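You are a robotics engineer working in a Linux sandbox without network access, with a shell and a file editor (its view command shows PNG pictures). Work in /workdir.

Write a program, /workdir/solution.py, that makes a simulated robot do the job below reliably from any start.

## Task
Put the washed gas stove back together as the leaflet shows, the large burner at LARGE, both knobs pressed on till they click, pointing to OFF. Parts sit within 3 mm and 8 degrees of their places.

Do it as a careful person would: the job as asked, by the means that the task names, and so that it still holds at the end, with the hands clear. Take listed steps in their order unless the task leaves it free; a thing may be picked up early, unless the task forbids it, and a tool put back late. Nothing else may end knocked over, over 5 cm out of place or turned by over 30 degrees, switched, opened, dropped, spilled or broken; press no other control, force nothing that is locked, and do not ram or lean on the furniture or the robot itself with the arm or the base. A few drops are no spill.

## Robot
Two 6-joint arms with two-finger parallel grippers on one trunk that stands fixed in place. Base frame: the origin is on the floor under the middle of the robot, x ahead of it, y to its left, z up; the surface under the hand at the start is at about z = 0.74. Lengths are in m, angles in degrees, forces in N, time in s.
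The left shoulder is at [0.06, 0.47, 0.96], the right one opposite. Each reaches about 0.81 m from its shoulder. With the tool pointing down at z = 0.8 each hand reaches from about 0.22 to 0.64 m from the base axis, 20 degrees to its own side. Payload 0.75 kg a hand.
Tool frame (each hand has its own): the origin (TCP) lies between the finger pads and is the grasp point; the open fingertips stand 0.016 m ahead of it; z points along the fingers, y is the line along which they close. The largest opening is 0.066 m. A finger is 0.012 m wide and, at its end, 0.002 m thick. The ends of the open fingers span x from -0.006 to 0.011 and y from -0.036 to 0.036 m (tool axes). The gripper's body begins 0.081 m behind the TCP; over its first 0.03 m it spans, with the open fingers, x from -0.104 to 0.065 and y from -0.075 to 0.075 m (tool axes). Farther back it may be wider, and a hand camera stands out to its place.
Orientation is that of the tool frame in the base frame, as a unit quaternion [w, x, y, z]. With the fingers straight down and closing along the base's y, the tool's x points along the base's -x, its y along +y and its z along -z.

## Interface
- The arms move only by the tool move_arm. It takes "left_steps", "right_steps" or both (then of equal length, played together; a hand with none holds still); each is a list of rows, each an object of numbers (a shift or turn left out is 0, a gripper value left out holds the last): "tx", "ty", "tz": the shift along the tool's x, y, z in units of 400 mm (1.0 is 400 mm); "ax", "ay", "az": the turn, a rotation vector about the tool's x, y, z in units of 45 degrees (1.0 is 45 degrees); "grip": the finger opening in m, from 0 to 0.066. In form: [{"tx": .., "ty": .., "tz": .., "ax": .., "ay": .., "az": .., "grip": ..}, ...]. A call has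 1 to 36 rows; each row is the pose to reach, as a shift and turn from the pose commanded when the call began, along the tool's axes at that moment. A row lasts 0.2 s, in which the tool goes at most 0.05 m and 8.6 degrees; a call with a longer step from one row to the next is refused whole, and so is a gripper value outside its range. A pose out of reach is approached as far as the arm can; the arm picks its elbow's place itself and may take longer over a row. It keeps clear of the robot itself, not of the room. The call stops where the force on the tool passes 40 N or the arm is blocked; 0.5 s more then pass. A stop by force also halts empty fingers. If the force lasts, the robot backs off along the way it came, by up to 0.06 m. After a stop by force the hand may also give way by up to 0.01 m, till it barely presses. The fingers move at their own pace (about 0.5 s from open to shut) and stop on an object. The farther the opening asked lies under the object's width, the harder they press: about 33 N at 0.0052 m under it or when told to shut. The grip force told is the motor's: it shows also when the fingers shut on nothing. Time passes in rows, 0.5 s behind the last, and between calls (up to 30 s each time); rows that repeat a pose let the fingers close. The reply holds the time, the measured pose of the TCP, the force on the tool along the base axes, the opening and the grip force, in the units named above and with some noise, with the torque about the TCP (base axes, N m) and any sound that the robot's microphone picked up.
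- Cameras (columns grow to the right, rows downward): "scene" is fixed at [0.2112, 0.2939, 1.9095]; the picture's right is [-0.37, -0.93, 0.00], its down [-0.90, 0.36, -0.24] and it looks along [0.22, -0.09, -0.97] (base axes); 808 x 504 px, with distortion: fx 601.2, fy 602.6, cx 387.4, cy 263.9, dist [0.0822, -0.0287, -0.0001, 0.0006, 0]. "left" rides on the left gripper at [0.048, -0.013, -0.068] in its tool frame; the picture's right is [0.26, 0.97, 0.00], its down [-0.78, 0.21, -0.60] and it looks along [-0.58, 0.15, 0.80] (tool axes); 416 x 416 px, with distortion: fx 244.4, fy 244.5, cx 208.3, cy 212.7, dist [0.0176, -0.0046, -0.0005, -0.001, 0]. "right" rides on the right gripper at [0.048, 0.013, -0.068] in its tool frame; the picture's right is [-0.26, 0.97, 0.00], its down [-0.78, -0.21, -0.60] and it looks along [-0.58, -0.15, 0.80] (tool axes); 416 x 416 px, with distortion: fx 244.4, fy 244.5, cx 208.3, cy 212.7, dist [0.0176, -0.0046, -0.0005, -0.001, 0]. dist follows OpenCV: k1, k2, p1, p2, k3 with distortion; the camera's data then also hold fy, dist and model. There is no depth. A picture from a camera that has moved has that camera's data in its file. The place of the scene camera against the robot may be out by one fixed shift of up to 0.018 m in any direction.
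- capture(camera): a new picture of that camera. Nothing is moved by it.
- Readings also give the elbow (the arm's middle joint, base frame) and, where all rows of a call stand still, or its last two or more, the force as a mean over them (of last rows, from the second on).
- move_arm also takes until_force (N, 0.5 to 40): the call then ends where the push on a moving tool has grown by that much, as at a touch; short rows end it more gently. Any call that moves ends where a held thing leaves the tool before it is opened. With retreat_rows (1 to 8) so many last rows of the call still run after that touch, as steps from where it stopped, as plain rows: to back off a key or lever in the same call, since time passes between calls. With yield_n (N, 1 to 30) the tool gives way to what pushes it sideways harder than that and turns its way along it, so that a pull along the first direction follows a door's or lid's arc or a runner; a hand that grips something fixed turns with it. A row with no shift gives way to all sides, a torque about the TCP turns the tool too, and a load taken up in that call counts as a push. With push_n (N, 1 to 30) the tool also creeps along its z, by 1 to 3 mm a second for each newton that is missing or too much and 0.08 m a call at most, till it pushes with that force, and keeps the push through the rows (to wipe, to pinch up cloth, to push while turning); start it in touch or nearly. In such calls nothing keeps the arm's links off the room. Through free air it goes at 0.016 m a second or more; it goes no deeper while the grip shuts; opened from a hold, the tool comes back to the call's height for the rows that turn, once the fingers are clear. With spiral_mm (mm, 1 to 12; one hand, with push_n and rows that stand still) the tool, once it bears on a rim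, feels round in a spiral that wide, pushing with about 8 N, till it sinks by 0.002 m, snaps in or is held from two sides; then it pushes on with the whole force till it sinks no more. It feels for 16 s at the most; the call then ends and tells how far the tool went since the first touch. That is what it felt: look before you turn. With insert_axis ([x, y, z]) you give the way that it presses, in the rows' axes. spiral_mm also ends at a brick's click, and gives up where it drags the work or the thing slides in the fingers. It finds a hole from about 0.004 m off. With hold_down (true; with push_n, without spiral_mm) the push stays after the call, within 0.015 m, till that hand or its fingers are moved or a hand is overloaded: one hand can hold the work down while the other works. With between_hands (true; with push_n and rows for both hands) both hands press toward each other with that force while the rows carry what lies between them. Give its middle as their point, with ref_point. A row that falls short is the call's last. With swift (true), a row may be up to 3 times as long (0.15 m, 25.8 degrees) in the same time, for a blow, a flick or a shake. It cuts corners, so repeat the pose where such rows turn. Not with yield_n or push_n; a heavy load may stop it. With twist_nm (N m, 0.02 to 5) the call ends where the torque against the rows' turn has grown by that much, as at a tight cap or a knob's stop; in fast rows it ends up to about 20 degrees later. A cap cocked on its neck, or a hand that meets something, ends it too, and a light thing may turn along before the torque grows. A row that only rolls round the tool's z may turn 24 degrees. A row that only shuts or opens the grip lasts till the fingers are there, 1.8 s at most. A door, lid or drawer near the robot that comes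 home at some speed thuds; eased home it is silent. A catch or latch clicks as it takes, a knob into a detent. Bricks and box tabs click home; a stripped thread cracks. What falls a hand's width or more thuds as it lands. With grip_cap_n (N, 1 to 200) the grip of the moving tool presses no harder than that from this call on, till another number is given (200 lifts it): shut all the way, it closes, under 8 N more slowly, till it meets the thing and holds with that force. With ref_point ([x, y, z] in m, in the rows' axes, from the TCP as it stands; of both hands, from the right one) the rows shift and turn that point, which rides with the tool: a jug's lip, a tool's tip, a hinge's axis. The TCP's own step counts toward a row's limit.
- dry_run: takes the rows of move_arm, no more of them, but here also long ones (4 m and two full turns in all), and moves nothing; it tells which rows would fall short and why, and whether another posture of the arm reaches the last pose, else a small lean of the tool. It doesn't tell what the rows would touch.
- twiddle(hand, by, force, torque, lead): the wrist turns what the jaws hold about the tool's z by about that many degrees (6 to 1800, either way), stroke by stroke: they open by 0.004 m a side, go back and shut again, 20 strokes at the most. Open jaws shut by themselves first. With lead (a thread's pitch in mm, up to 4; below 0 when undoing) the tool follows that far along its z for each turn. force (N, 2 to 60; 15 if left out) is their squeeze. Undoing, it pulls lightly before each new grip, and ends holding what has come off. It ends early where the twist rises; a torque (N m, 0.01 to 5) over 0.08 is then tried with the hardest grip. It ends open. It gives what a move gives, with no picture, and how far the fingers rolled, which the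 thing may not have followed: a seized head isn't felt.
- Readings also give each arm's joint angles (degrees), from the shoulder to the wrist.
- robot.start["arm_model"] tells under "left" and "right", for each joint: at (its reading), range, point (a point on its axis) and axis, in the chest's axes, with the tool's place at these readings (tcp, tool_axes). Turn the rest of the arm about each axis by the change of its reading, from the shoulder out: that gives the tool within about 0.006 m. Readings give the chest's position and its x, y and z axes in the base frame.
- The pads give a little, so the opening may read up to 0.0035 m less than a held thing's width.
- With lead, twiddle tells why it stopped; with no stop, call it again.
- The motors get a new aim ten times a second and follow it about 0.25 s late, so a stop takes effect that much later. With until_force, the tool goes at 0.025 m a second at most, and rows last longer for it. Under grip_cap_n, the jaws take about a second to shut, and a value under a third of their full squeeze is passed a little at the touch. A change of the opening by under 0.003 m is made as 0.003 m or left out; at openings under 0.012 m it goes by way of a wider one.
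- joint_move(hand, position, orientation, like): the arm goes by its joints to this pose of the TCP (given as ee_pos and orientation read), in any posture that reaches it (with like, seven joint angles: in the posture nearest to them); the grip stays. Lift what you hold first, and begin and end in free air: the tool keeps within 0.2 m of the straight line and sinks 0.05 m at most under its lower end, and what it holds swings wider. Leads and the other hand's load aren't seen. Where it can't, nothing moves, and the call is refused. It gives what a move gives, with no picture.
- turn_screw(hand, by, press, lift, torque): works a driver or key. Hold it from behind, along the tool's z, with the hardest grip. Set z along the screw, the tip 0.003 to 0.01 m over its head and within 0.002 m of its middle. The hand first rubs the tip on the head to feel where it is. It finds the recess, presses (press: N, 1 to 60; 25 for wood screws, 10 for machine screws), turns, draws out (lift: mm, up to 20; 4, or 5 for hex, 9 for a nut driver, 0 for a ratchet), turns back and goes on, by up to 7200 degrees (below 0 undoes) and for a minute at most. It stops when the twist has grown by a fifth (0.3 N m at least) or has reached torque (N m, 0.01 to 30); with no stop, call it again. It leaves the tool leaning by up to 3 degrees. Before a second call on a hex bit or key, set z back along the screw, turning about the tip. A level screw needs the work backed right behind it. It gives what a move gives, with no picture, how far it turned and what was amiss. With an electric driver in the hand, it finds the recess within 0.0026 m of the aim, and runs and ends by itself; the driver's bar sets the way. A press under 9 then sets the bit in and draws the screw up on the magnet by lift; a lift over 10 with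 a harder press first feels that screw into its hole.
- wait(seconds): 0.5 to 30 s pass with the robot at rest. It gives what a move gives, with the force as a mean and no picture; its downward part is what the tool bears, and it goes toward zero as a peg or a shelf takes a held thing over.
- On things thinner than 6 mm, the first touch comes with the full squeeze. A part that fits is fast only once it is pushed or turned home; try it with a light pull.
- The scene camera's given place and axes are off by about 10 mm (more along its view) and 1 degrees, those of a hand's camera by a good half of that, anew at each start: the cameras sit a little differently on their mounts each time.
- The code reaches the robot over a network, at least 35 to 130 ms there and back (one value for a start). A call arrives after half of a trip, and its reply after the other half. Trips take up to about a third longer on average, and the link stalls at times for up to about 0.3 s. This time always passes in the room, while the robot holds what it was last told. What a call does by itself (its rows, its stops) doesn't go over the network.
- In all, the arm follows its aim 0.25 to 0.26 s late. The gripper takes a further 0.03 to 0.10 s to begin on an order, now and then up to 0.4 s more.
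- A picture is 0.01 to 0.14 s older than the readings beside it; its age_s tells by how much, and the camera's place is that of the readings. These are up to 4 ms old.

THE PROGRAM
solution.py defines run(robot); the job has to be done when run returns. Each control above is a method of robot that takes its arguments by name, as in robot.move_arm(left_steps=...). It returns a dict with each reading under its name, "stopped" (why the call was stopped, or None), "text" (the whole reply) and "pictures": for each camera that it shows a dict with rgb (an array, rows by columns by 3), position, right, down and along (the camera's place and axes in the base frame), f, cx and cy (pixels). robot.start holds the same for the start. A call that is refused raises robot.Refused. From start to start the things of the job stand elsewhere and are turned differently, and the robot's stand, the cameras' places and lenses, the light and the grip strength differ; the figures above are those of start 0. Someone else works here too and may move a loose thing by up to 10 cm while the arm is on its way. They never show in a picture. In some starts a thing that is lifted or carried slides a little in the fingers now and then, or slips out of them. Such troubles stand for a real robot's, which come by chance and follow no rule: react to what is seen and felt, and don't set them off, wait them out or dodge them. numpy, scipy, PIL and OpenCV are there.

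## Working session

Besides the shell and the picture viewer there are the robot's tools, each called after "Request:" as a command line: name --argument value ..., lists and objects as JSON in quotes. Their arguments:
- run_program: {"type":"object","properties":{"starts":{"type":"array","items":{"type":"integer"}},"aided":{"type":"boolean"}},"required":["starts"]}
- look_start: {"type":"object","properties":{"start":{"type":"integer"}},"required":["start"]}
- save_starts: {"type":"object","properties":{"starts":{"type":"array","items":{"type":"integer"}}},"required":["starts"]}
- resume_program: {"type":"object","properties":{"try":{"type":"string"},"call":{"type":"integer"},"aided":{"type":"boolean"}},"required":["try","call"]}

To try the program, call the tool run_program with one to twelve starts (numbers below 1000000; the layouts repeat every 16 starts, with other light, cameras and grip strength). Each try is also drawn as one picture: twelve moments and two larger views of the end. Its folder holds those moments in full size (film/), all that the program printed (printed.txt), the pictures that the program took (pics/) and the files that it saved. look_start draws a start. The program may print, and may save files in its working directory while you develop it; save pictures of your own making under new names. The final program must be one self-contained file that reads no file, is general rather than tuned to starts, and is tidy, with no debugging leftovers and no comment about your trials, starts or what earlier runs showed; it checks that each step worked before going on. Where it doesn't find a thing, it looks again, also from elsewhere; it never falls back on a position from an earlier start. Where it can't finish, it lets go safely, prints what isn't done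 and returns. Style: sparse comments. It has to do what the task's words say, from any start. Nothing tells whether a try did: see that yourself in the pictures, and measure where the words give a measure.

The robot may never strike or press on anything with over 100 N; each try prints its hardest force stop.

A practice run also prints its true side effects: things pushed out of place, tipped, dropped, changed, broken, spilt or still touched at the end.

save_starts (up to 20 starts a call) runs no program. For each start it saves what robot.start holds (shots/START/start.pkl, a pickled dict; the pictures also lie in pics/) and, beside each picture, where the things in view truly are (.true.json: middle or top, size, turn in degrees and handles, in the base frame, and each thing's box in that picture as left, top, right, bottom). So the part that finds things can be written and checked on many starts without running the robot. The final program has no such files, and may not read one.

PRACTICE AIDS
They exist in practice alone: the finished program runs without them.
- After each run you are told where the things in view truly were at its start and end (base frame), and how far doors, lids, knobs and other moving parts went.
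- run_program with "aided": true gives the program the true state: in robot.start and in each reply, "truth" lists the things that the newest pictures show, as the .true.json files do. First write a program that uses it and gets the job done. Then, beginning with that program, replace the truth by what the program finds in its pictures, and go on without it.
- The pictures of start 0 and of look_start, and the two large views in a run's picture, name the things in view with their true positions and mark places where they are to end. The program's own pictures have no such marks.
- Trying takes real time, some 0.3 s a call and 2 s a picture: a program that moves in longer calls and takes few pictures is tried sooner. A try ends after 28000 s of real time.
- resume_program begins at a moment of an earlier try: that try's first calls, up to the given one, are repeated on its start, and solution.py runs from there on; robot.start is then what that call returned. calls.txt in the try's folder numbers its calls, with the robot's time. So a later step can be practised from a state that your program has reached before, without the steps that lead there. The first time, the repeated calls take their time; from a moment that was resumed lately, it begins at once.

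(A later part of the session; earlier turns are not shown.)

View /workdir/tmp/m0.png

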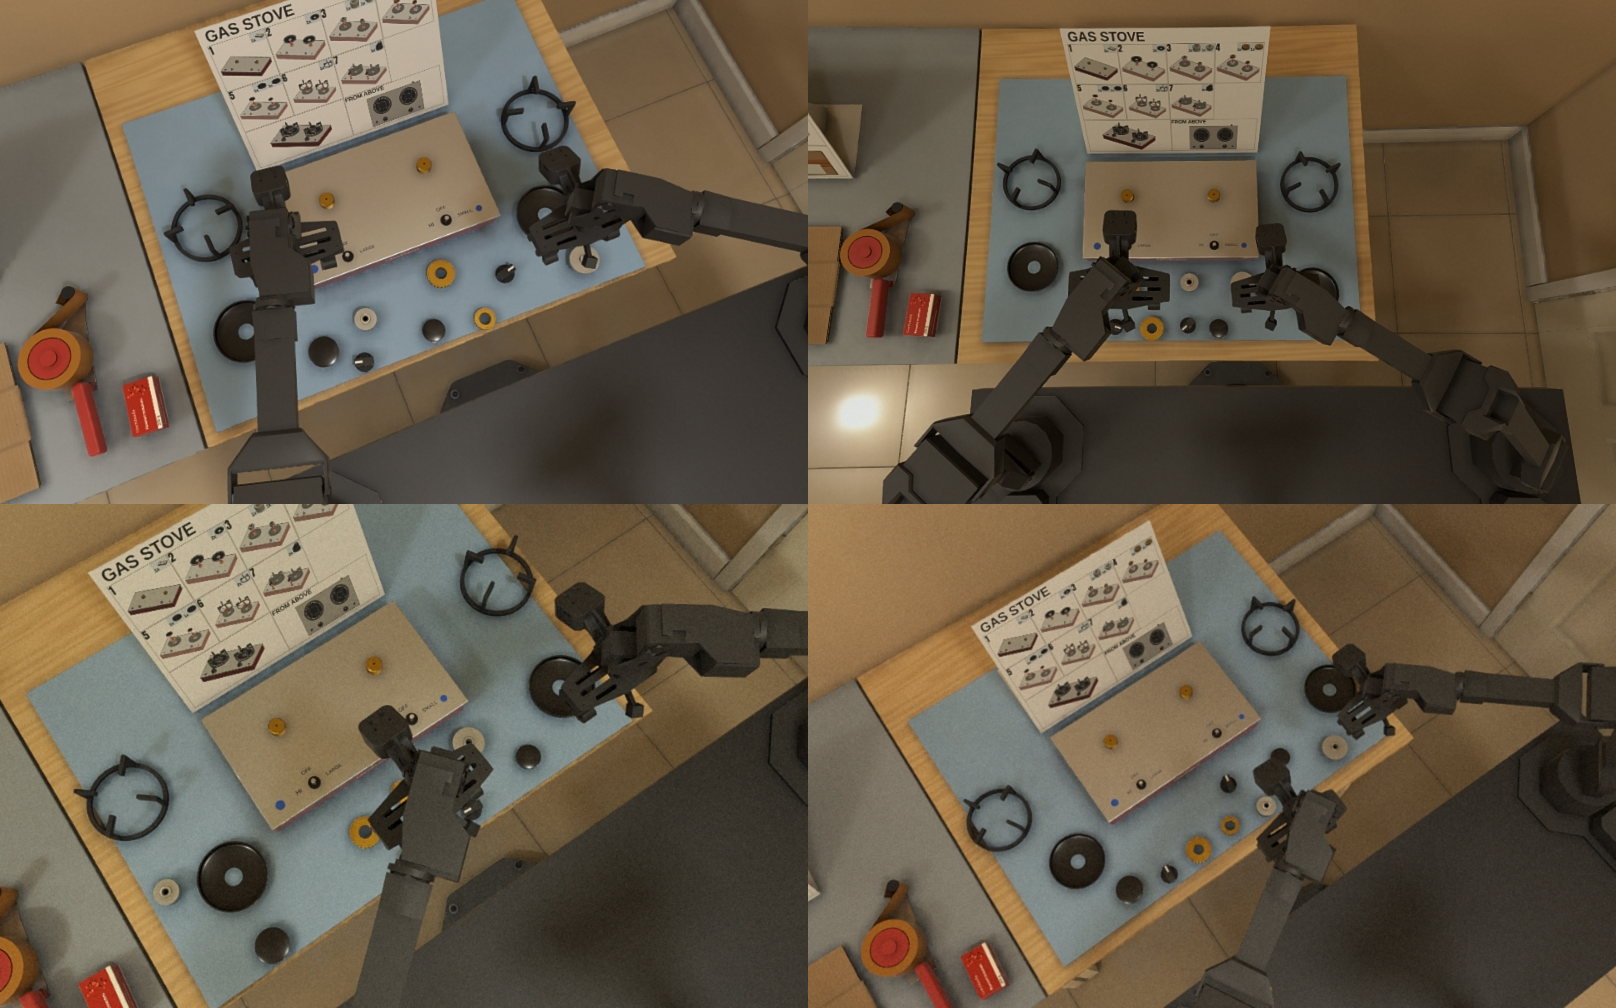

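View /workdir/tmp/m1.png

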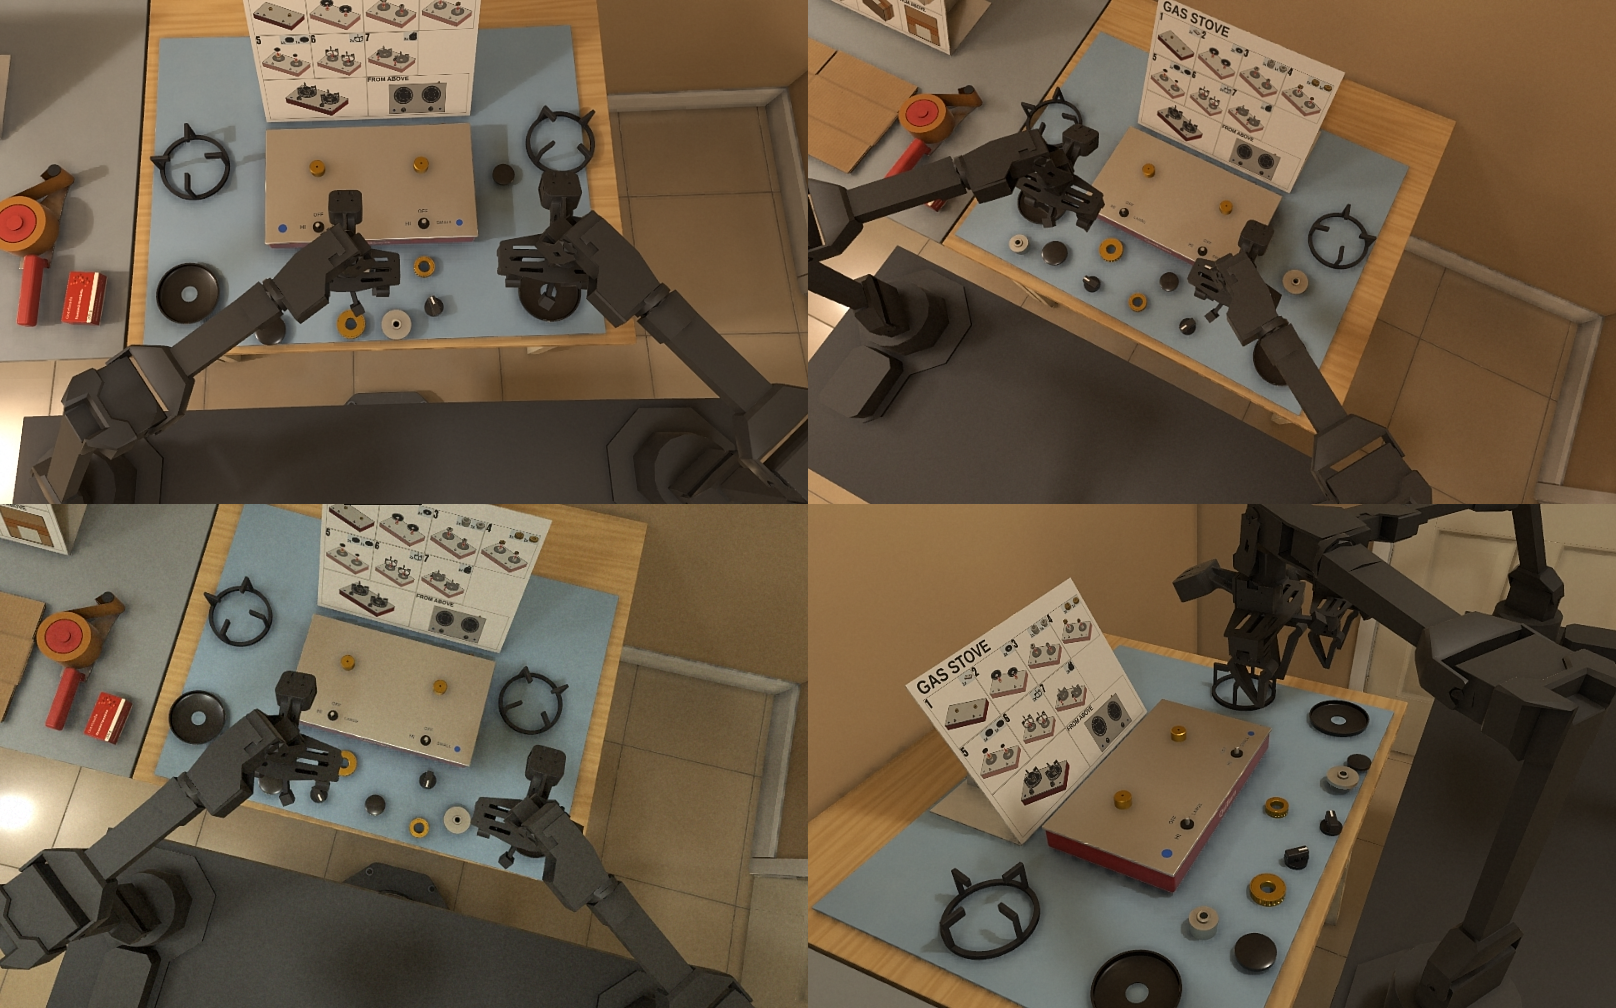

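View /workdir/tmp/m2.png

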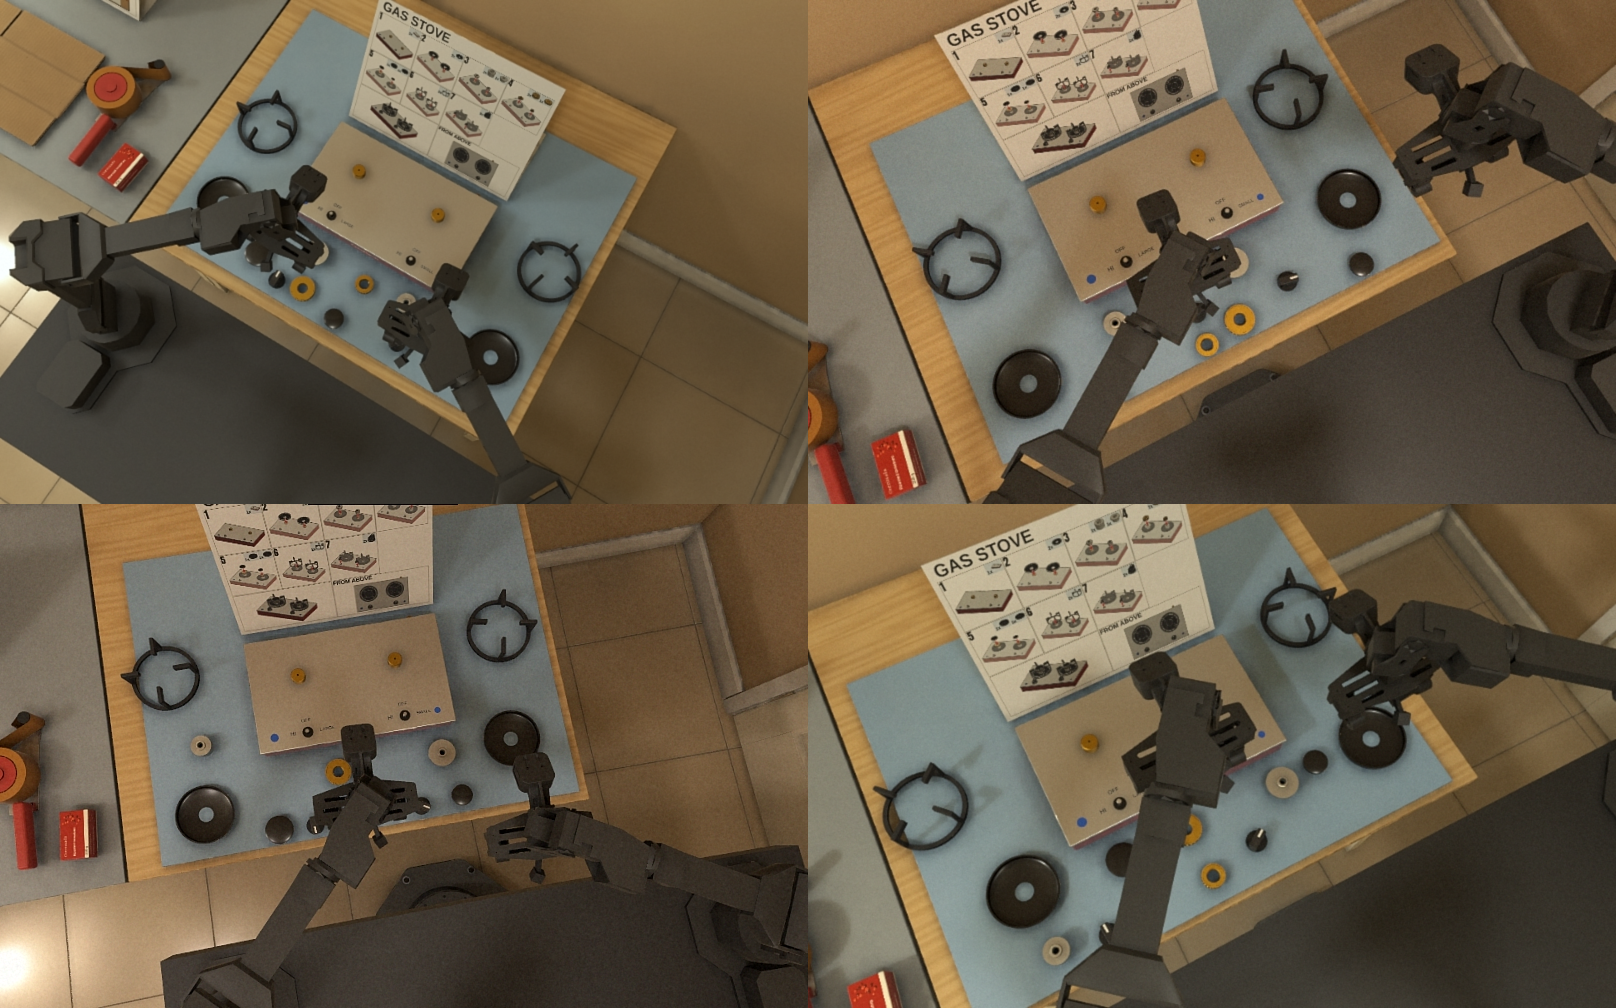

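View /workdir/tmp/m3.png

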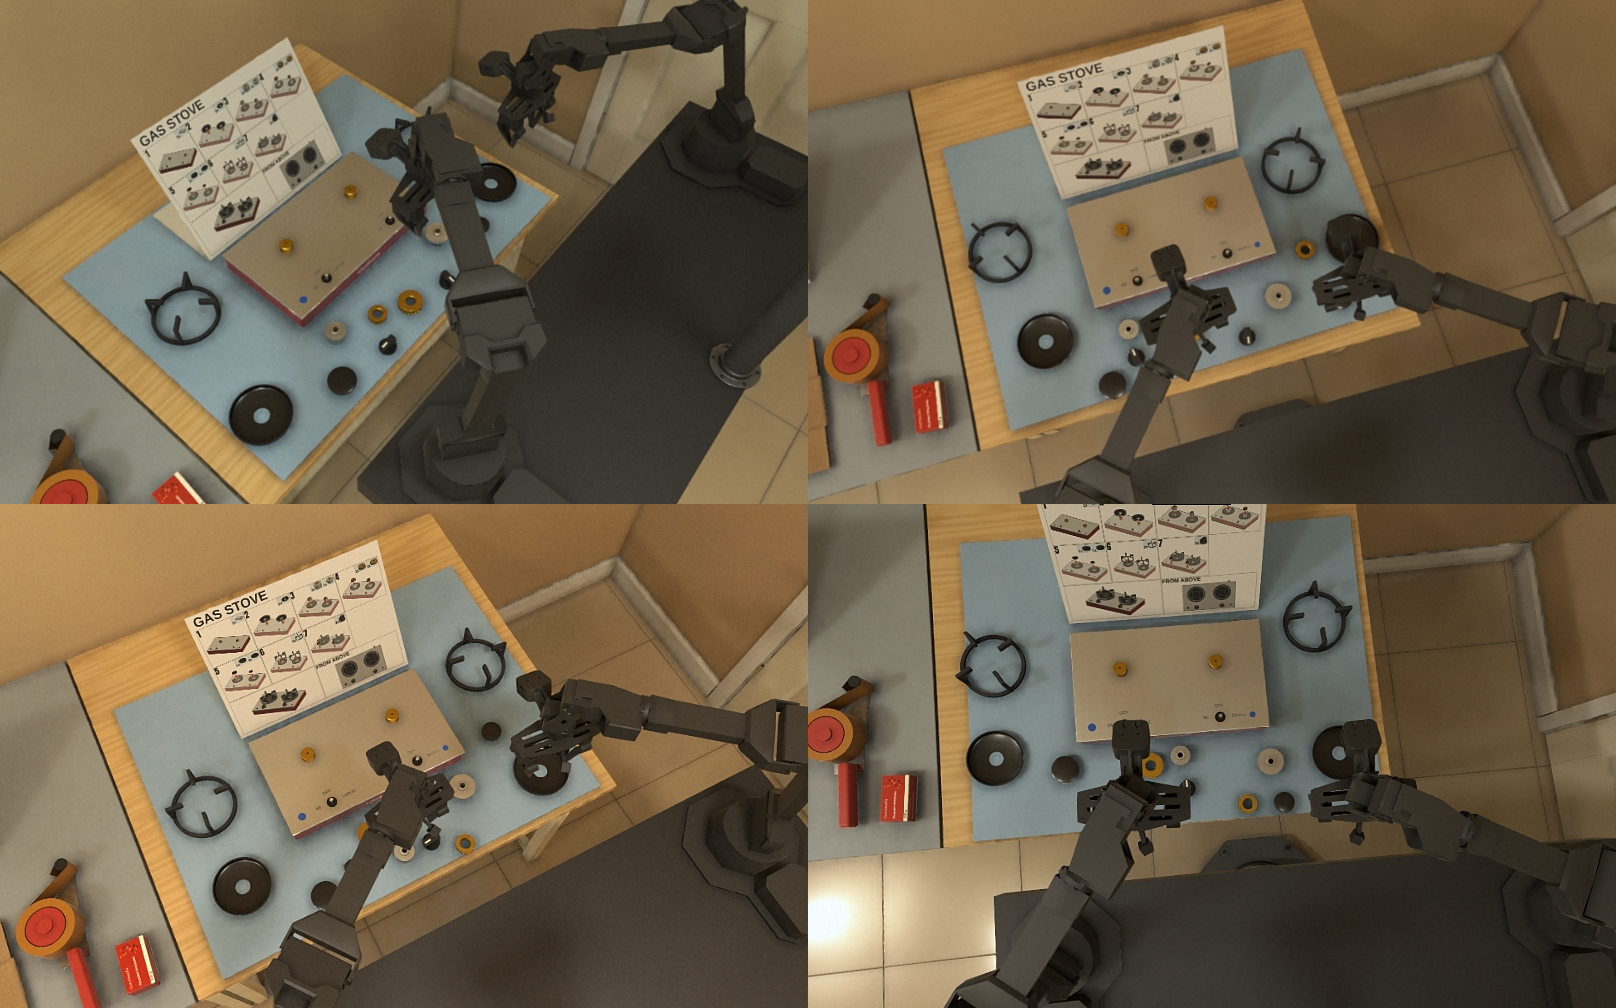

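```bash
cd /workdir; grep -E "==|gas stove|pan support" tmp/truth.txt | cut -c1-150; grep -vE "==|gas stove|pan support|drip pan|burner|flame ring|knob" tmp/truth.txt | sort | cut -c1-60 | uniq | head -40; python3 -c "import torch" ; python3 -c "import sklearn"; which gcc g++; python3 -c "import mujoco"; python3 -c "import matplotlib"
```

```text
== 0 [0.4597, 0.352, 1.016] [0.3485, -0.0464, 0.9788] [0.0002, 0.0001, 0.9601] [0.2112 0.2939 1.9095] 601.2 244.4 (504, 808, 3)
    pan support [0.646, -0.194, 0.776] [0.138, 0.138, 0.061] -59.0 0 
    pan support [0.678, 0.507, 0.776] [0.138, 0.138, 0.061] 49.0 0 
    table-top gas stove [0.597, 0.169, 0.782] [0.404, 0.245, 0.072] -91.0 0 
== 1 [0.3359, 0.25, 1.0878] [0.3509, -0.0107, 0.9783] [0.0001, 0.0001, 0.9601] [0.2465 0.1299 1.9094] 500.9 244.4 (504, 808, 3)
    pan support [0.649, -0.14, 0.776] [0.138, 0.138, 0.061] -19.0 0 
    pan support [0.66, 0.535, 0.776] [0.138, 0.138, 0.061] 113.0 0 
    table-top gas stove [0.582, 0.193, 0.782] [0.404, 0.245, 0.072] -90.0 0 
== 2 [0.3124, 0.167, 1.0726] [0.3276, -0.1322, 1.0339] [-0.0, 0.0, 0.96] [0.2151 0.3    1.9138] 673.2 244.4 (504, 808, 3)
    pan support [0.644, -0.246, 0.776] [0.138, 0.138, 0.061] -105.0 0 
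    pan support [0.665, 0.536, 0.776] [0.138, 0.138, 0.061] -174.0 0 
    table-top gas stove [0.59, 0.153, 0.782] [0.404, 0.245, 0.072] -90.0 0 
== 3 [0.267, 0.1135, 1.0664] [0.3825, -0.1653, 0.9809] [0.0, -0.0, 0.96] [0.1703 0.3896 2.2171] 690.5 244.4 (504, 808, 3)
    pan support [0.697, 0.535, 0.776] [0.138, 0.138, 0.061] -105.0 0 
    pan support [0.734, -0.224, 0.776] [0.138, 0.138, 0.061] -39.0 0 
    table-top gas stove [0.668, 0.147, 0.782] [0.404, 0.245, 0.072] -89.0 0 
== 4 [0.3493, 0.0425, 0.9793] [0.3471, -0.2325, 1.0461] [0.0001, 0.0, 0.96] [0.1453 0.0034 1.8998] 609.5 244.4 (504, 808, 3)
    pan support [0.655, 0.371, 0.776] [0.138, 0.138, 0.061] 48.0 0 
    pan support [0.687, -0.371, 0.776] [0.138, 0.138, 0.061] -98.0 0 
    table-top gas stove [0.601, 0.018, 0.782] [0.404, 0.245, 0.072] -89.0 0 
== 5 [0.3461, 0.235, 1.0246] [0.3396, -0.0912, 0.9799] [0.0001, 0.0001, 0.9602] [ 0.1038 -0.1219  1.8455] 510.0 244.4 (504, 808, 3)
    pan support [0.618, 0.517, 0.776] [0.138, 0.138, 0.061] -34.0 0 
    pan support [0.646, -0.235, 0.776] [0.138, 0.138, 0.061] 59.0 0 
    table-top gas stove [0.559, 0.126, 0.782] [0.404, 0.245, 0.072] -91.0 0 
== 6 [0.3446, 0.2378, 1.0884] [0.3351, -0.1101, 1.0471] [-0.0, -0.0001, 0.96] [0.2503 0.0887 1.9163] 547.6 244.4 (504, 808, 3)
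    pan support [0.647, -0.156, 0.776] [0.138, 0.138, 0.061] 169.0 0 
    pan support [0.683, 0.512, 0.776] [0.138, 0.138, 0.061] 38.0 0 
    table-top gas stove [0.595, 0.147, 0.782] [0.404, 0.245, 0.072] -91.0 0 
== 7 [0.3539, 0.2669, 1.0963] [0.3479, -0.0513, 0.979] [-0.0001, 0.0001, 0.9601] [0.1476 0.9411 1.5258] 666.1 244.4 (504, 808, 3)
    pan support [0.557, -0.211, 0.776] [0.138, 0.138, 0.061] -41.0 0 
    pan support [0.668, 0.503, 0.776] [0.138, 0.138, 0.061] 122.0 0 
    table-top gas stove [0.56, 0.158, 0.782] [0.404, 0.245, 0.072] -91.0 0 
== 8 [0.2979, 0.1919, 1.1002] [0.277, -0.0817, 1.069] [0.0, 0.0, 0.96] [ 0.0993 -0.1325  2.2256] 690.5 244.4 (504, 808, 3)
    pan support [0.597, 0.493, 0.776] [0.138, 0.138, 0.061] 139.0 0 
    pan support [0.619, -0.233, 0.776] [0.138, 0.138, 0.061] 117.0 0 
    table-top gas stove [0.565, 0.134, 0.782] [0.404, 0.245, 0.072] -90.0 0 
== 9 [0.3461, 0.0667, 0.9795] [0.3131, -0.278, 1.1116] [-0.0001, -0.0, 0.96] [0.1702 0.1372 1.8758] 631.2 244.4 (504, 808, 3)
    pan support [0.62, 0.394, 0.776] [0.138, 0.138, 0.061] -81.0 0 
    pan support [0.647, -0.3, 0.776] [0.138, 0.138, 0.061] 119.0 0 
    table-top gas stove [0.567, 0.026, 0.782] [0.404, 0.245, 0.072] -90.0 0 
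== 10 [0.371, 0.1927, 1.0265] [0.2835, -0.0519, 1.0387] [-0.0, -0.0001, 0.9603] [0.3034 0.1848 1.9314] 564.3 244.4 (504, 808, 3)
    pan support [0.72, -0.162, 0.776] [0.138, 0.138, 0.061] 34.0 0 
    pan support [0.736, 0.557, 0.776] [0.138, 0.138, 0.061] 136.0 0 
    table-top gas stove [0.653, 0.177, 0.782] [0.404, 0.245, 0.072] -90.0 0 
== 11 [0.3571, 0.218, 1.0664] [0.3488, -0.0473, 1.0228] [0.0, 0.0001, 0.9602] [0.1249 0.3396 1.8313] 652.8 244.4 (504, 808, 3)
    pan support [0.608, 0.599, 0.776] [0.138, 0.138, 0.061] 89.0 0 
    pan support [0.656, -0.157, 0.776] [0.138, 0.138, 0.061] -55.0 0 
    table-top gas stove [0.547, 0.205, 0.782] [0.404, 0.245, 0.072] -90.0 0 
== 12 [0.3209, 0.2678, 1.0903] [0.343, -0.081, 1.0178] [-0.0001, 0.0, 0.9599] [-0.0741  0.8654  1.9586] 690.5 244.4 (504, 808, 3)
    pan support [0.629, -0.144, 0.776] [0.138, 0.138, 0.061] -21.0 0 
    pan support [0.683, 0.559, 0.776] [0.138, 0.138, 0.061] 86.0 0 
    table-top gas stove [0.595, 0.23, 0.782] [0.404, 0.245, 0.072] -90.0 0 
== 13 [0.3531, 0.225, 1.0688] [0.343, -0.0776, 0.9797] [0.0002, -0.0001, 0.9598] [0.1632 0.2735 2.2316] 690.5 244.4 (504, 808, 3)
    pan support [0.68, 0.562, 0.776] [0.138, 0.138, 0.061] -105.0 0 
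    pan support [0.706, -0.12, 0.776] [0.138, 0.138, 0.061] 108.0 0 
    table-top gas stove [0.62, 0.19, 0.782] [0.404, 0.245, 0.072] -88.0 0 
== 14 [0.3384, 0.1026, 0.98] [0.3203, -0.15, 1.028] [0.0, -0.0001, 0.9601] [0.024  0.2992 2.1577] 690.5 244.4 (504, 808, 3)
    pan support [0.639, 0.433, 0.776] [0.138, 0.138, 0.061] 42.0 0 
    pan support [0.677, -0.254, 0.776] [0.138, 0.138, 0.061] 128.0 0 
    table-top gas stove [0.599, 0.092, 0.782] [0.404, 0.245, 0.072] -90.0 0 
== 15 [0.3007, 0.291, 1.102] [0.2841, -0.0447, 1.0404] [0.0001, 0.0001, 0.96] [0.2557 0.2154 1.908 ] 548.1 244.4 (504, 808, 3)
    pan support [0.66, 0.608, 0.776] [0.138, 0.138, 0.061] -104.0 0 
    pan support [0.698, -0.102, 0.776] [0.138, 0.138, 0.061] 138.0 0 
    table-top gas stove [0.588, 0.23, 0.782] [0.404, 0.245, 0.072] -91.0 0 
    blue work board [0.572, 0.206, 0.743] [0.876, 0.66, 0.00
    blue work board [0.583, 0.126, 0.743] [0.876, 0.66, 0.00
    blue work board [0.585, 0.158, 0.743] [0.876, 0.66, 0.00
    blue work board [0.592, 0.026, 0.743] [0.876, 0.66, 0.00
    blue work board [0.607, 0.193, 0.743] [0.876, 0.66, 0.00
    blue work board [0.615, 0.153, 0.743] [0.876, 0.66, 0.00
    blue work board [0.622, 0.168, 0.743] [0.876, 0.66, 0.00
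    blue work board [0.623, 0.092, 0.743] [0.876, 0.66, 0.00
    blue work board [0.626, 0.018, 0.743] [0.876, 0.66, 0.00
    blue work board [0.644, 0.191, 0.743] [0.876, 0.66, 0.00
    blue work board [0.678, 0.177, 0.743] [0.876, 0.66, 0.00
    tomato carton [0.39, 0.711, 0.759] [0.095, 0.054, 0.038]Traceback (most recent call last):
  File "<string>", line 1, in <module>
    import torch
ModuleNotFoundError: No module named 'torch'
Traceback (most recent call last):
  File "<string>", line 1, in <module>
    import sklearn
ModuleNotFoundError: No module named 'sklearn'
which: no gcc in (/usr/local/sbin:/usr/local/bin:/usr/sbin:/usr/bin:/sbin:/bin)
which: no g++ in (/usr/local/sbin:/usr/local/bin:/usr/sbin:/usr/bin:/sbin:/bin)
Traceback (most recent call last):
  File "<string>", line 1, in <module>
    import matplotlib
ModuleNotFoundError: No module named 'matplotlib'
```

Request:
look_start --start 8

```text
clock: 0.0
left_ee_pos: [0.2979, 0.1919, 1.1002]
left_orientation: [-0.008, 0.001, 1.0, 0.007]
left_contact_force: [0.0, 0.3, 0.0]
left_moment: [-0.01, 0.03, 0.0]
left_gripper_width: 0.066
left_grasp_force: 0.0
left_joint angles: [49.4, 2.6, 0.0, 79.1, 0.2, 99.5, 49.3]
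left_elbow: [0.1081, 0.4141, 1.2569]
right_ee_pos: [0.277, -0.0817, 1.069]
right_orientation: [-0.005, -0.003, 1.0, -0.01]
right_contact_force: [-0.7, 0.5, 0.0]
right_moment: [-0.01, 0.0, 0.03]
right_gripper_width: 0.066
right_grasp_force: 0.1
right_joint angles: [60.8, 18.6, 0.0, 63.1, 0.0, 99.5, 60.5]
right_elbow: [0.1338, -0.3372, 1.225]
chest position: [0.0, 0.0, 0.96]
chest axes: [[1.0, 0.0, 0.0], [0.0, 1.0, 0.0], [0.0, 0.0, 1.0]]
pictures: runs/002_start8/pics/000_scene.png, runs/002_start8/pics/000_right.png, runs/002_start8/pics/000_left.png
```

```bash
cd /workdir; python3 -c "
from PIL import Image
W=Image.new('RGB',(1500,1000))
W.paste(Image.open('shots/7/pics/000_scene.png').crop((80,60,580,394)).resize((1500,1000),Image.LANCZOS),(0,0))
W.save('tmp/a.png')
"; ls pics; ls
```

```text
pics
runs
shots
start0
tmp
```

View /workdir/tmp/a.png

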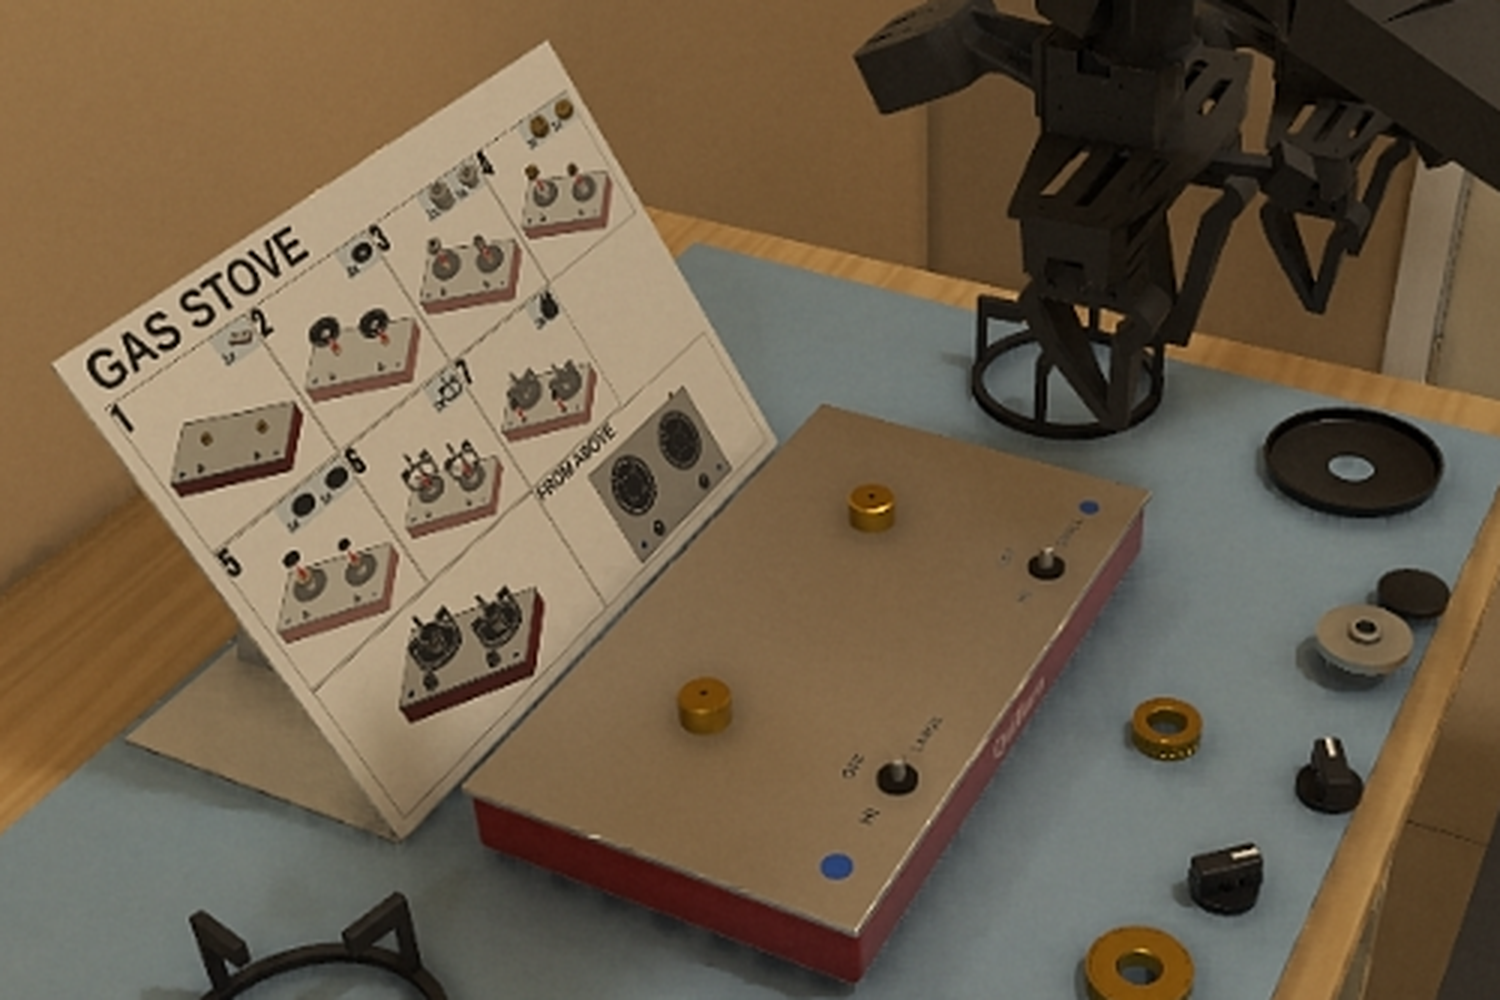

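View /workdir/runs/002_start8/pics/000_scene.png

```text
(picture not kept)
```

```bash
mkdir -p /workdir/dev; cd /workdir; cat > dev/base0.py <<'EOF'
import pickle, time
import numpy as np
from scipy.spatial.transform import Rotation as Rot

DOWN = np.diag([-1.0, 1.0, -1.0])
LOG = []

def rz(d): return Rot.from_euler('z', d, degrees=True).as_matrix()
def ry(d): return Rot.from_euler('y', d, degrees=True).as_matrix()
def rx(d): return Rot.from_euler('x', d, degrees=True).as_matrix()
def qmat(q): return Rot.from_quat([q[1], q[2], q[3], q[0]]).as_matrix()
def rv(R): return Rot.from_matrix(R).as_rotvec(degrees=True)

class Arm:
    def __init__(s, robot, side):
        s.robot, s.side = robot, side
        s.last = robot.start
        s.p, s.R = s.meas()
    def meas(s):
        return np.array(s.last[s.side + '_ee_pos']), qmat(s.last[s.side + '_orientation'])
    def rows(s, p, R, step=0.045, turn=8.0, grip=None, hold=0):
        d = s.R.T @ (np.asarray(p) - s.p); a = rv(s.R.T @ R)
        n = int(max(1, np.ceil(np.linalg.norm(d) / step), np.ceil(np.linalg.norm(a) / turn)))
        out = []
        for k in list(range(1, n + 1)) + [n] * hold:
            t, w = d * k / n / 0.4, a * k / n / 45
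            r = dict(tx=t[0], ty=t[1], tz=t[2], ax=w[0], ay=w[1], az=w[2])
            r = {k_: float(v) for k_, v in r.items()}
            if grip is not None: r['grip'] = grip
            out.append(r)
        return out
    def go(s, p, R=None, tag='', step=0.045, turn=8.0, grip=None, hold=0, **kw):
        R = s.R if R is None else R
        rows = s.rows(p, R, step, turn, grip, hold)
        s.last = s.robot.move_arm(**{s.side + '_steps': rows}, **kw)
        s.p, s.R = np.array(p, float), R
        mp, mR = s.meas()
        print(tag, s.side, 't', s.last['clock'], 'cmd', s.p.round(4), 'err', ((mp - s.p) * 1000).round(1), rv(mR @ R.T).round(1), 'F', s.last[s.side + '_contact_force'], 'w', s.last[s.side + '_gripper_width'], s.last['stopped'], list(s.last['pictures']))
        LOG.append((tag, s.side, s.p.copy(), s.R.copy(), s.last))
        return s.last
    def cap(s, tag, cam=None):
        r = s.robot.capture(camera=cam or s.side)
        LOG.append((tag, cam or s.side, s.p.copy(), s.R.copy(), r))
        return r
def dump():
    pickle.dump(LOG, open('log.pkl', 'wb'))
EOF
cat dev/base0.py - > solution.py <<'EOF'

def run(robot):
    L, R = Arm(robot, 'left'), Arm(robot, 'right')
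    try:
        r = R.go([0.30, -0.35, 1.0], DOWN, 'park'); print(r['text']); print(r.keys())
        r = L.go([0.55, 0.25, 0.95], DOWN, 'stove'); r = L.cap('stove'); print(r['text']); print(r.keys())
        L.go([0.66, 0.24, 0.93], ry(-10) @ DOWN, 'leaf1'); L.cap('leaf1')
        L.go([0.69, 0.13, 0.89], rz(-10) @ ry(-10) @ DOWN, 'leaf2'); L.cap('leaf2')
        L.go([0.72, 0.11, 0.86], rz(-10) @ ry(-5) @ DOWN, 'leaf3'); L.cap('leaf3')
        L.go([0.70, 0.25, 0.87], rz(-10) @ ry(-5) @ DOWN, 'leaf4'); L.cap('leaf4')
        L.go([0.72, 0.25, 0.95], rz(-10) @ ry(-15) @ DOWN, 'leaf5'); L.cap('leaf5')
        L.go([0.72, 0.12, 0.95], rz(-10) @ ry(-15) @ DOWN, 'leaf6'); L.cap('leaf6')
        L.go([0.62, 0.27, 0.85], DOWN, 'jet'); L.cap('jet')
        L.go([0.51, 0.27, 0.84], DOWN, 'spindle'); L.cap('spindle')
        L.go([0.387, 0.282, 0.84], DOWN, '')
        L.go([0.387, 0.282, 0.80], DOWN, 'sbase'); L.cap('sbase')
        L.go([0.315, 0.313, 0.80], DOWN, 'knob'); L.cap('knob')
        L.go([0.361, 0.377, 0.795], DOWN, 'cap'); L.cap('cap')
        L.go([0.44, 0.502, 0.80], DOWN, 'pan'); L.cap('pan')
        L.go([0.44, 0.502, 0.86], DOWN, '')
        L.go([0.66, 0.507, 0.85], DOWN, 'sup'); L.cap('sup')
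        L.go([0.418, 0.113, 0.86], DOWN, '')
        L.go([0.418, 0.113, 0.80], DOWN, 'ring'); L.cap('ring')
        L.cap('scene', 'scene')
    finally:
        dump()
EOF
```

```text
(no output)
```

Request:
run_program --starts '[0]' --aided true

```text
start 0: the program ran to its end; ended at 25 s after 35 calls; force stops 0; side effects: none; picture: runs/003_start0/film.png
truly, at the start (base frame, m): table-top gas stove middle [0.597, 0.169, 0.782], turned -91.0 degrees; drip pan middle [0.454, 0.502, 0.752], turned -171.0 degrees; large burner base middle [0.338, -0.151, 0.761], turned 139.0 degrees; large flame ring middle [0.418, 0.113, 0.752], turned -135.0 degrees; large burner cap middle [0.361, 0.377, 0.754], turned -91.0 degrees; pan support middle [0.678, 0.507, 0.776], turned 49.0 degrees; drip pan middle [0.452, -0.129, 0.752], turned -91.0 degrees; small burner base middle [0.387, 0.282, 0.761], turned -146.0 degrees; small flame ring middle [0.305, 0.069, 0.752], turned -24.0 degrees; small burner cap middle [0.32, 0.169, 0.754], turned -177.0 degrees; pan support middle [0.646, -0.194, 0.776], turned -59.0 degrees; stove knob middle [0.315, 0.313, 0.758], turned -15.0 degrees; stove knob middle [0.372, -0.004, 0.758], turned -165.0 degrees; blue work board middle [0.622, 0.168, 0.743], turned -91.0 degrees; tomato carton middle [0.39, 0.711, 0.759], turned -4.0 degrees
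truly, at the end (base frame, m): table-top gas stove middle [0.597, 0.169, 0.782], turned -91.0 degrees; drip pan middle [0.454, 0.502, 0.752], turned -171.0 degrees; large burner base middle [0.338, -0.151, 0.761], turned 139.0 degrees; large flame ring middle [0.418, 0.113, 0.752], turned -135.0 degrees; large burner cap middle [0.361, 0.377, 0.754], turned -91.0 degrees; pan support middle [0.678, 0.507, 0.776], turned 49.0 degrees; drip pan middle [0.452, -0.129, 0.752], turned -91.0 degrees; small burner base middle [0.387, 0.282, 0.761], turned -146.0 degrees; small flame ring middle [0.305, 0.069, 0.752], turned -24.0 degrees; small burner cap middle [0.32, 0.169, 0.754], turned -177.0 degrees; pan support middle [0.646, -0.194, 0.776], turned -59.0 degrees; stove knob middle [0.315, 0.313, 0.758], turned -15.0 degrees; stove knob middle [0.372, -0.004, 0.758], turned -165.0 degrees; blue work board middle [0.622, 0.168, 0.743], turned -91.0 degrees
truly, parts that move: brown carton right wall turns from 90 (shut) to 0 (open) degrees: 2 at the start, 2 to 2 on the way, 2 at the end
e', 'left_joint angles', 'left_elbow', 'right_ee_pos', 'right_orientation', 'right_contact_force', 'right_moment', 'right_gripper_width', 'right_grasp_force', 'right_joint angles', 'right_elbow', "right joints allow a turn about the tool's z of", 'chest position', 'chest axes', 'truth', 'pictures'])
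stove left t 3.4 cmd [0.55 0.25 0.95] err [-0.6  0.7  1.2] [ 0.   0.2 -0.3] F [-4.0, 0.4, -0.4] w 0.0659 None []
taken
dict_keys(['stopped', 'text', 'taken', 'truth', 'pictures'])
leaf1 left t 4.5 cmd [0.66 0.24 0.93] err [-49.3   2.6   9. ] [ 0.2  4.7 -0.1] F [-1.2, 0.0, 0.2] w 0.0659 None []
leaf2 left t 5.2 cmd [0.69 0.13 0.89] err [-79.1 112.7  48. ] [ 0.6  4.7 10. ] F [-1.1, 0.5, -0.1] w 0.0659 None []
leaf3 left t 6.1 cmd [0.72 0.11 0.86] err [-109.   132.5   77.1] [ 0.3 -0.3 10. ] F [-1.0, 0.0, 0.5] w 0.0659 None []
leaf4 left t 7.6 cmd [0.7  0.25 0.87] err [-132.8  127.    66.8] [ 0.4  0.4 10.2] F [4.2, -1.4, -0.6] w 0.0659 None []
leaf5 left t 8.6 cmd [0.72 0.25 0.95] err [-136.3  128.8   60.9] [0.  1.5 9.9] F [0.3, -0.8, -1.1] w 0.0659 None []
leaf6 left t 9.8 cmd [0.72 0.12 0.95] err [-113.7  134.2   77.9] [-0.  -0.2  9.2] F [-4.6, 2.2, -2.0] w 0.0659 None []
jet left t 11.7 cmd [0.62 0.27 0.85] err [-133.6  116.1   69. ] [0.1 0.  9.8] F [2.4, -0.7, -0.3] w 0.0659 None []
spindle left t 12.9 cmd [0.51 0.27 0.84] err [-128.8   98.7   72.8] [ 0.  -0.5  9.6] F [2.8, -0.6, 0.2] w 0.0659 None []
 left t 14.2 cmd [0.387 0.282 0.84 ] err [-125.8   76.5   74.5] [-0.2 -1.   9.6] F [1.8, -1.4, -0.2] w 0.0659 None []
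sbase left t 14.9 cmd [0.387 0.282 0.8  ] err [-129.1   75.6   77.1] [-0.3 -1.5  9.8] F [0.7, 0.0, 0.5] w 0.0659 None []
knob left t 15.9 cmd [0.315 0.313 0.8  ] err [-129.9   62.2   72.3] [-0.3 -1.4  9.8] F [0.6, 0.3, -0.3] w 0.0659 None []
cap left t 16.9 cmd [0.361 0.377 0.795] err [-148.6   70.    72.7] [ 0.  -0.7  9.9] F [-2.1, -0.2, 0.1] w 0.0659 None []
pan left t 18.3 cmd [0.44  0.502 0.8  ] err [-175.4   77.2   74.3] [-0.7 -0.8  9.8] F [-1.4, -0.5, 0.7] w 0.0659 None []
 left t 19.3 cmd [0.44  0.502 0.86 ] err [-174.8   76.7   68.4] [-1.1 -0.2  9.5] F [-0.4, 0.0, -2.3] w 0.0659 None []
sup left t 20.9 cmd [0.66  0.507 0.85 ] err [-180.   116.4   74.6] [-0.9 -0.3  9.8] F [-2.8, -0.6, 0.3] w 0.0659 None []
 left t 23.7 cmd [0.418 0.113 0.86 ] err [-105.7   90.1   73.8] [ 0.3 -0.8  9.5] F [-1.1, 1.0, -0.6] w 0.0659 None []
ring left t 24.6 cmd [0.418 0.113 0.8  ] err [-101.2   85.5   79.1] [-0.2 -1.4  9.5] F [0.1, -0.1, 1.3] w 0.0659 None []
```

```bash
cd /workdir; ls runs/003_start0 runs/003_start0/pics | head -60; head -c 2500 runs/003_start0/printed.txt; cat runs/003_start0/calls.txt | head -8 | cut -c1-300; cat > dev/mont.py <<'EOF'
import sys, cv2, numpy as np
def mont(ims, out, cols=4, labels=None, scale=1.0):
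    ims=[cv2.resize(i,None,fx=scale,fy=scale,interpolation=cv2.INTER_CUBIC if scale>1 else cv2.INTER_AREA) if scale!=1 else i.copy() for i in ims]
    h=max(i.shape[0] for i in ims); w=max(i.shape[1] for i in ims)
    rows=(len(ims)+cols-1)//cols
    W=np.zeros((rows*h,min(cols,len(ims))*w,3),np.uint8)
    for k,i in enumerate(ims):
        if i.ndim==2: i=np.dstack([i]*3)
        i=np.ascontiguousarray(i)
        if labels: cv2.putText(i,str(labels[k]),(3,14),0,0.5,(255,255,0),1)
        W[(k//cols)*h:(k//cols)*h+i.shape[0],(k%cols)*w:(k%cols)*w+i.shape[1]]=i
    cv2.imwrite(out,W[...,::-1])
EOF
python3 -c "
import pickle,sys
sys.path.insert(0,'dev')
from mont import mont
L=pickle.load(open('runs/003_start0/log.pkl','rb'))
P=[(t,r['pictures']['left']['rgb']) for t,s,p,R,r in L if 'left' in r['pictures']]
print(len(P))
mont([p[::-1,::-1] for t,p in P[:12]],'tmp/a.png',4,[t for t,p in P])
"
```

```text
runs/003_start0:
calls.txt
film
film.png
log.pkl
pics
printed.txt
solution.py

runs/003_start0/pics:
000_left.json
000_left.png
000_right.json
000_right.png
000_scene.json
000_scene.png
003_left.json
003_left.png
005_left.json
005_left.png
008_left.json
008_left.png
010_left.json
010_left.png
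012_left.json
012_left.png
014_left.json
014_left.png
016_left.json
016_left.png
019_left.json
019_left.png
021_left.json
021_left.png
024_left.json
024_left.png
026_left.json
026_left.png
029_left.json
029_left.png
031_left.json
031_left.png
034_left.json
034_left.png
038_left.json
038_left.png
039_scene.json
039_scene.png
park right t 2.0 cmd [ 0.3  -0.35  1.  ] err [ 3.7  4.5 -0.3] [0.7 0.1 0.1] F [1.8, 0.6, 1.3] w 0.0659 None []
clock: 2.0
left_ee_pos: [0.4599, 0.3518, 1.016]
left_orientation: [-0.01, 0.001, 1.0, 0.003]
left_contact_force: [-0.1, 0.0, -0.3]
left_moment: [0.05, -0.06, -0.03]
left_gripper_width: 0.0659
left_grasp_force: 0.1
left_joint angles: [16.4, 12.3, 0.0, 82.4, 0.0, 86.5, 16.2]
left_elbow: [0.1769, 0.4351, 1.2401]
right_ee_pos: [0.3037, -0.3455, 0.9997]
right_orientation: [-0.001, -0.001, 1.0, 0.006]
right_contact_force: [1.8, 0.6, 1.3]
right_moment: [0.0, -0.03, -0.05]
right_gripper_width: 0.0659
right_grasp_force: 0.1
right_joint angles: [26.6, -15.0, 0.0, 117.6, 0.7, 77.1, 26.3]
right_elbow: [0.0421, -0.4788, 1.2652]
right joints allow a turn about the tool's z of: [150.0, -200.0]
chest position: [0.0002, 0.0001, 0.9601]
chest axes: [[1.0, 0.0, 0.0], [0.0, 1.0, 0.0], [0.0, 0.0, 1.0]]
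dict_keys(['stopped', 'text', 'clock', 'left_ee_pos', 'left_orientation', 'left_contact_force', 'left_moment', 'left_gripper_width', 'left_grasp_force', 'left_joint angles', 'left_elbow', 'right_ee_pos', 'right_orientation', 'right_contact_force', 'right_moment', 'right_gripper_width', 'right_grasp_force', 'right_joint angles', 'right_elbow', "right joints allow a turn about the tool's z of", 'chest position', 'chest axes', 'truth', 'pictures'])
stove left t 3.4 cmd [0.55 0.25 0.95] err [-0.6  0.7  1.2] [ 0.   0.2 -0.3] F [-4.0, 0.4, -0.4] w 0.0659 None []
taken
dict_keys(['stopped', 'text', 'taken', 'truth', 'pictures'])
leaf1 left t 4.5 cmd [0.66 0.24 0.93] err [-49.3   2.6   9. ] [ 0.2  4.7 -0.1] F [-1.2, 0.0, 0.2] w 0.0659 None []
leaf2 left t 5.2 cmd [0.69 0.13 0.89] err [-79.1 112.7  48. ] [ 0.6  4.7 10. ] F [-1.1, 0.5, -0.1] w 0.0659 None []
leaf3 left t 6.1 cmd [0.72 0.11 0.86] err [-109.   132.5   77.1] [ 0.3 -0.3 10. ] F [-1.0, 0.0, 0.5] w 0.0659 None []
leaf4 left t 7.6 cmd [0.7  0.25 0.87] err [-132.8  127.    66.8] [ 0.4  0.4 10.2] F [4.2, -1.4, -0.6] w 0.0659 None []
leaf5 left t 8.6 cmd [0.72 0.25 0.95] err [-136.3  128.8   60.9] [0.  1.5 9.9] F [0.3, -0.8, -1.1] w 0.0659 None []
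leaf6 left t 9.8 cmd [0.72 0.12 0.95] err [-113.7  134.2   77.9] [-0.  -0.2  9.2] F [-4.6, 2.2, -2.0] w 0.0659 None []
jet left t 11.7 cmd [0.62 0.27 0.85] err [-133.6  116.1   69. ] [0.1 0.  9.8] F [2.4, -0.7, -0.3] w 0.0659 None []
spindle left t 12.9 cmd [0.51 0.27 0.84] err [-128.8   98.7   72.8] [ 0.  -0.5  9.6] F [2.8, -0.6, 0.2] w 0.0659 None []
 left t 14.2 cmd [0.387 0.21 2.0 s move_arm
2 3.4 s move_arm
3 3.4 s capture
4 4.5 s move_arm
5 4.5 s capture
6 5.2 s move_arm
7 5.3 s capture
8 6.1 s move_arm
15
```

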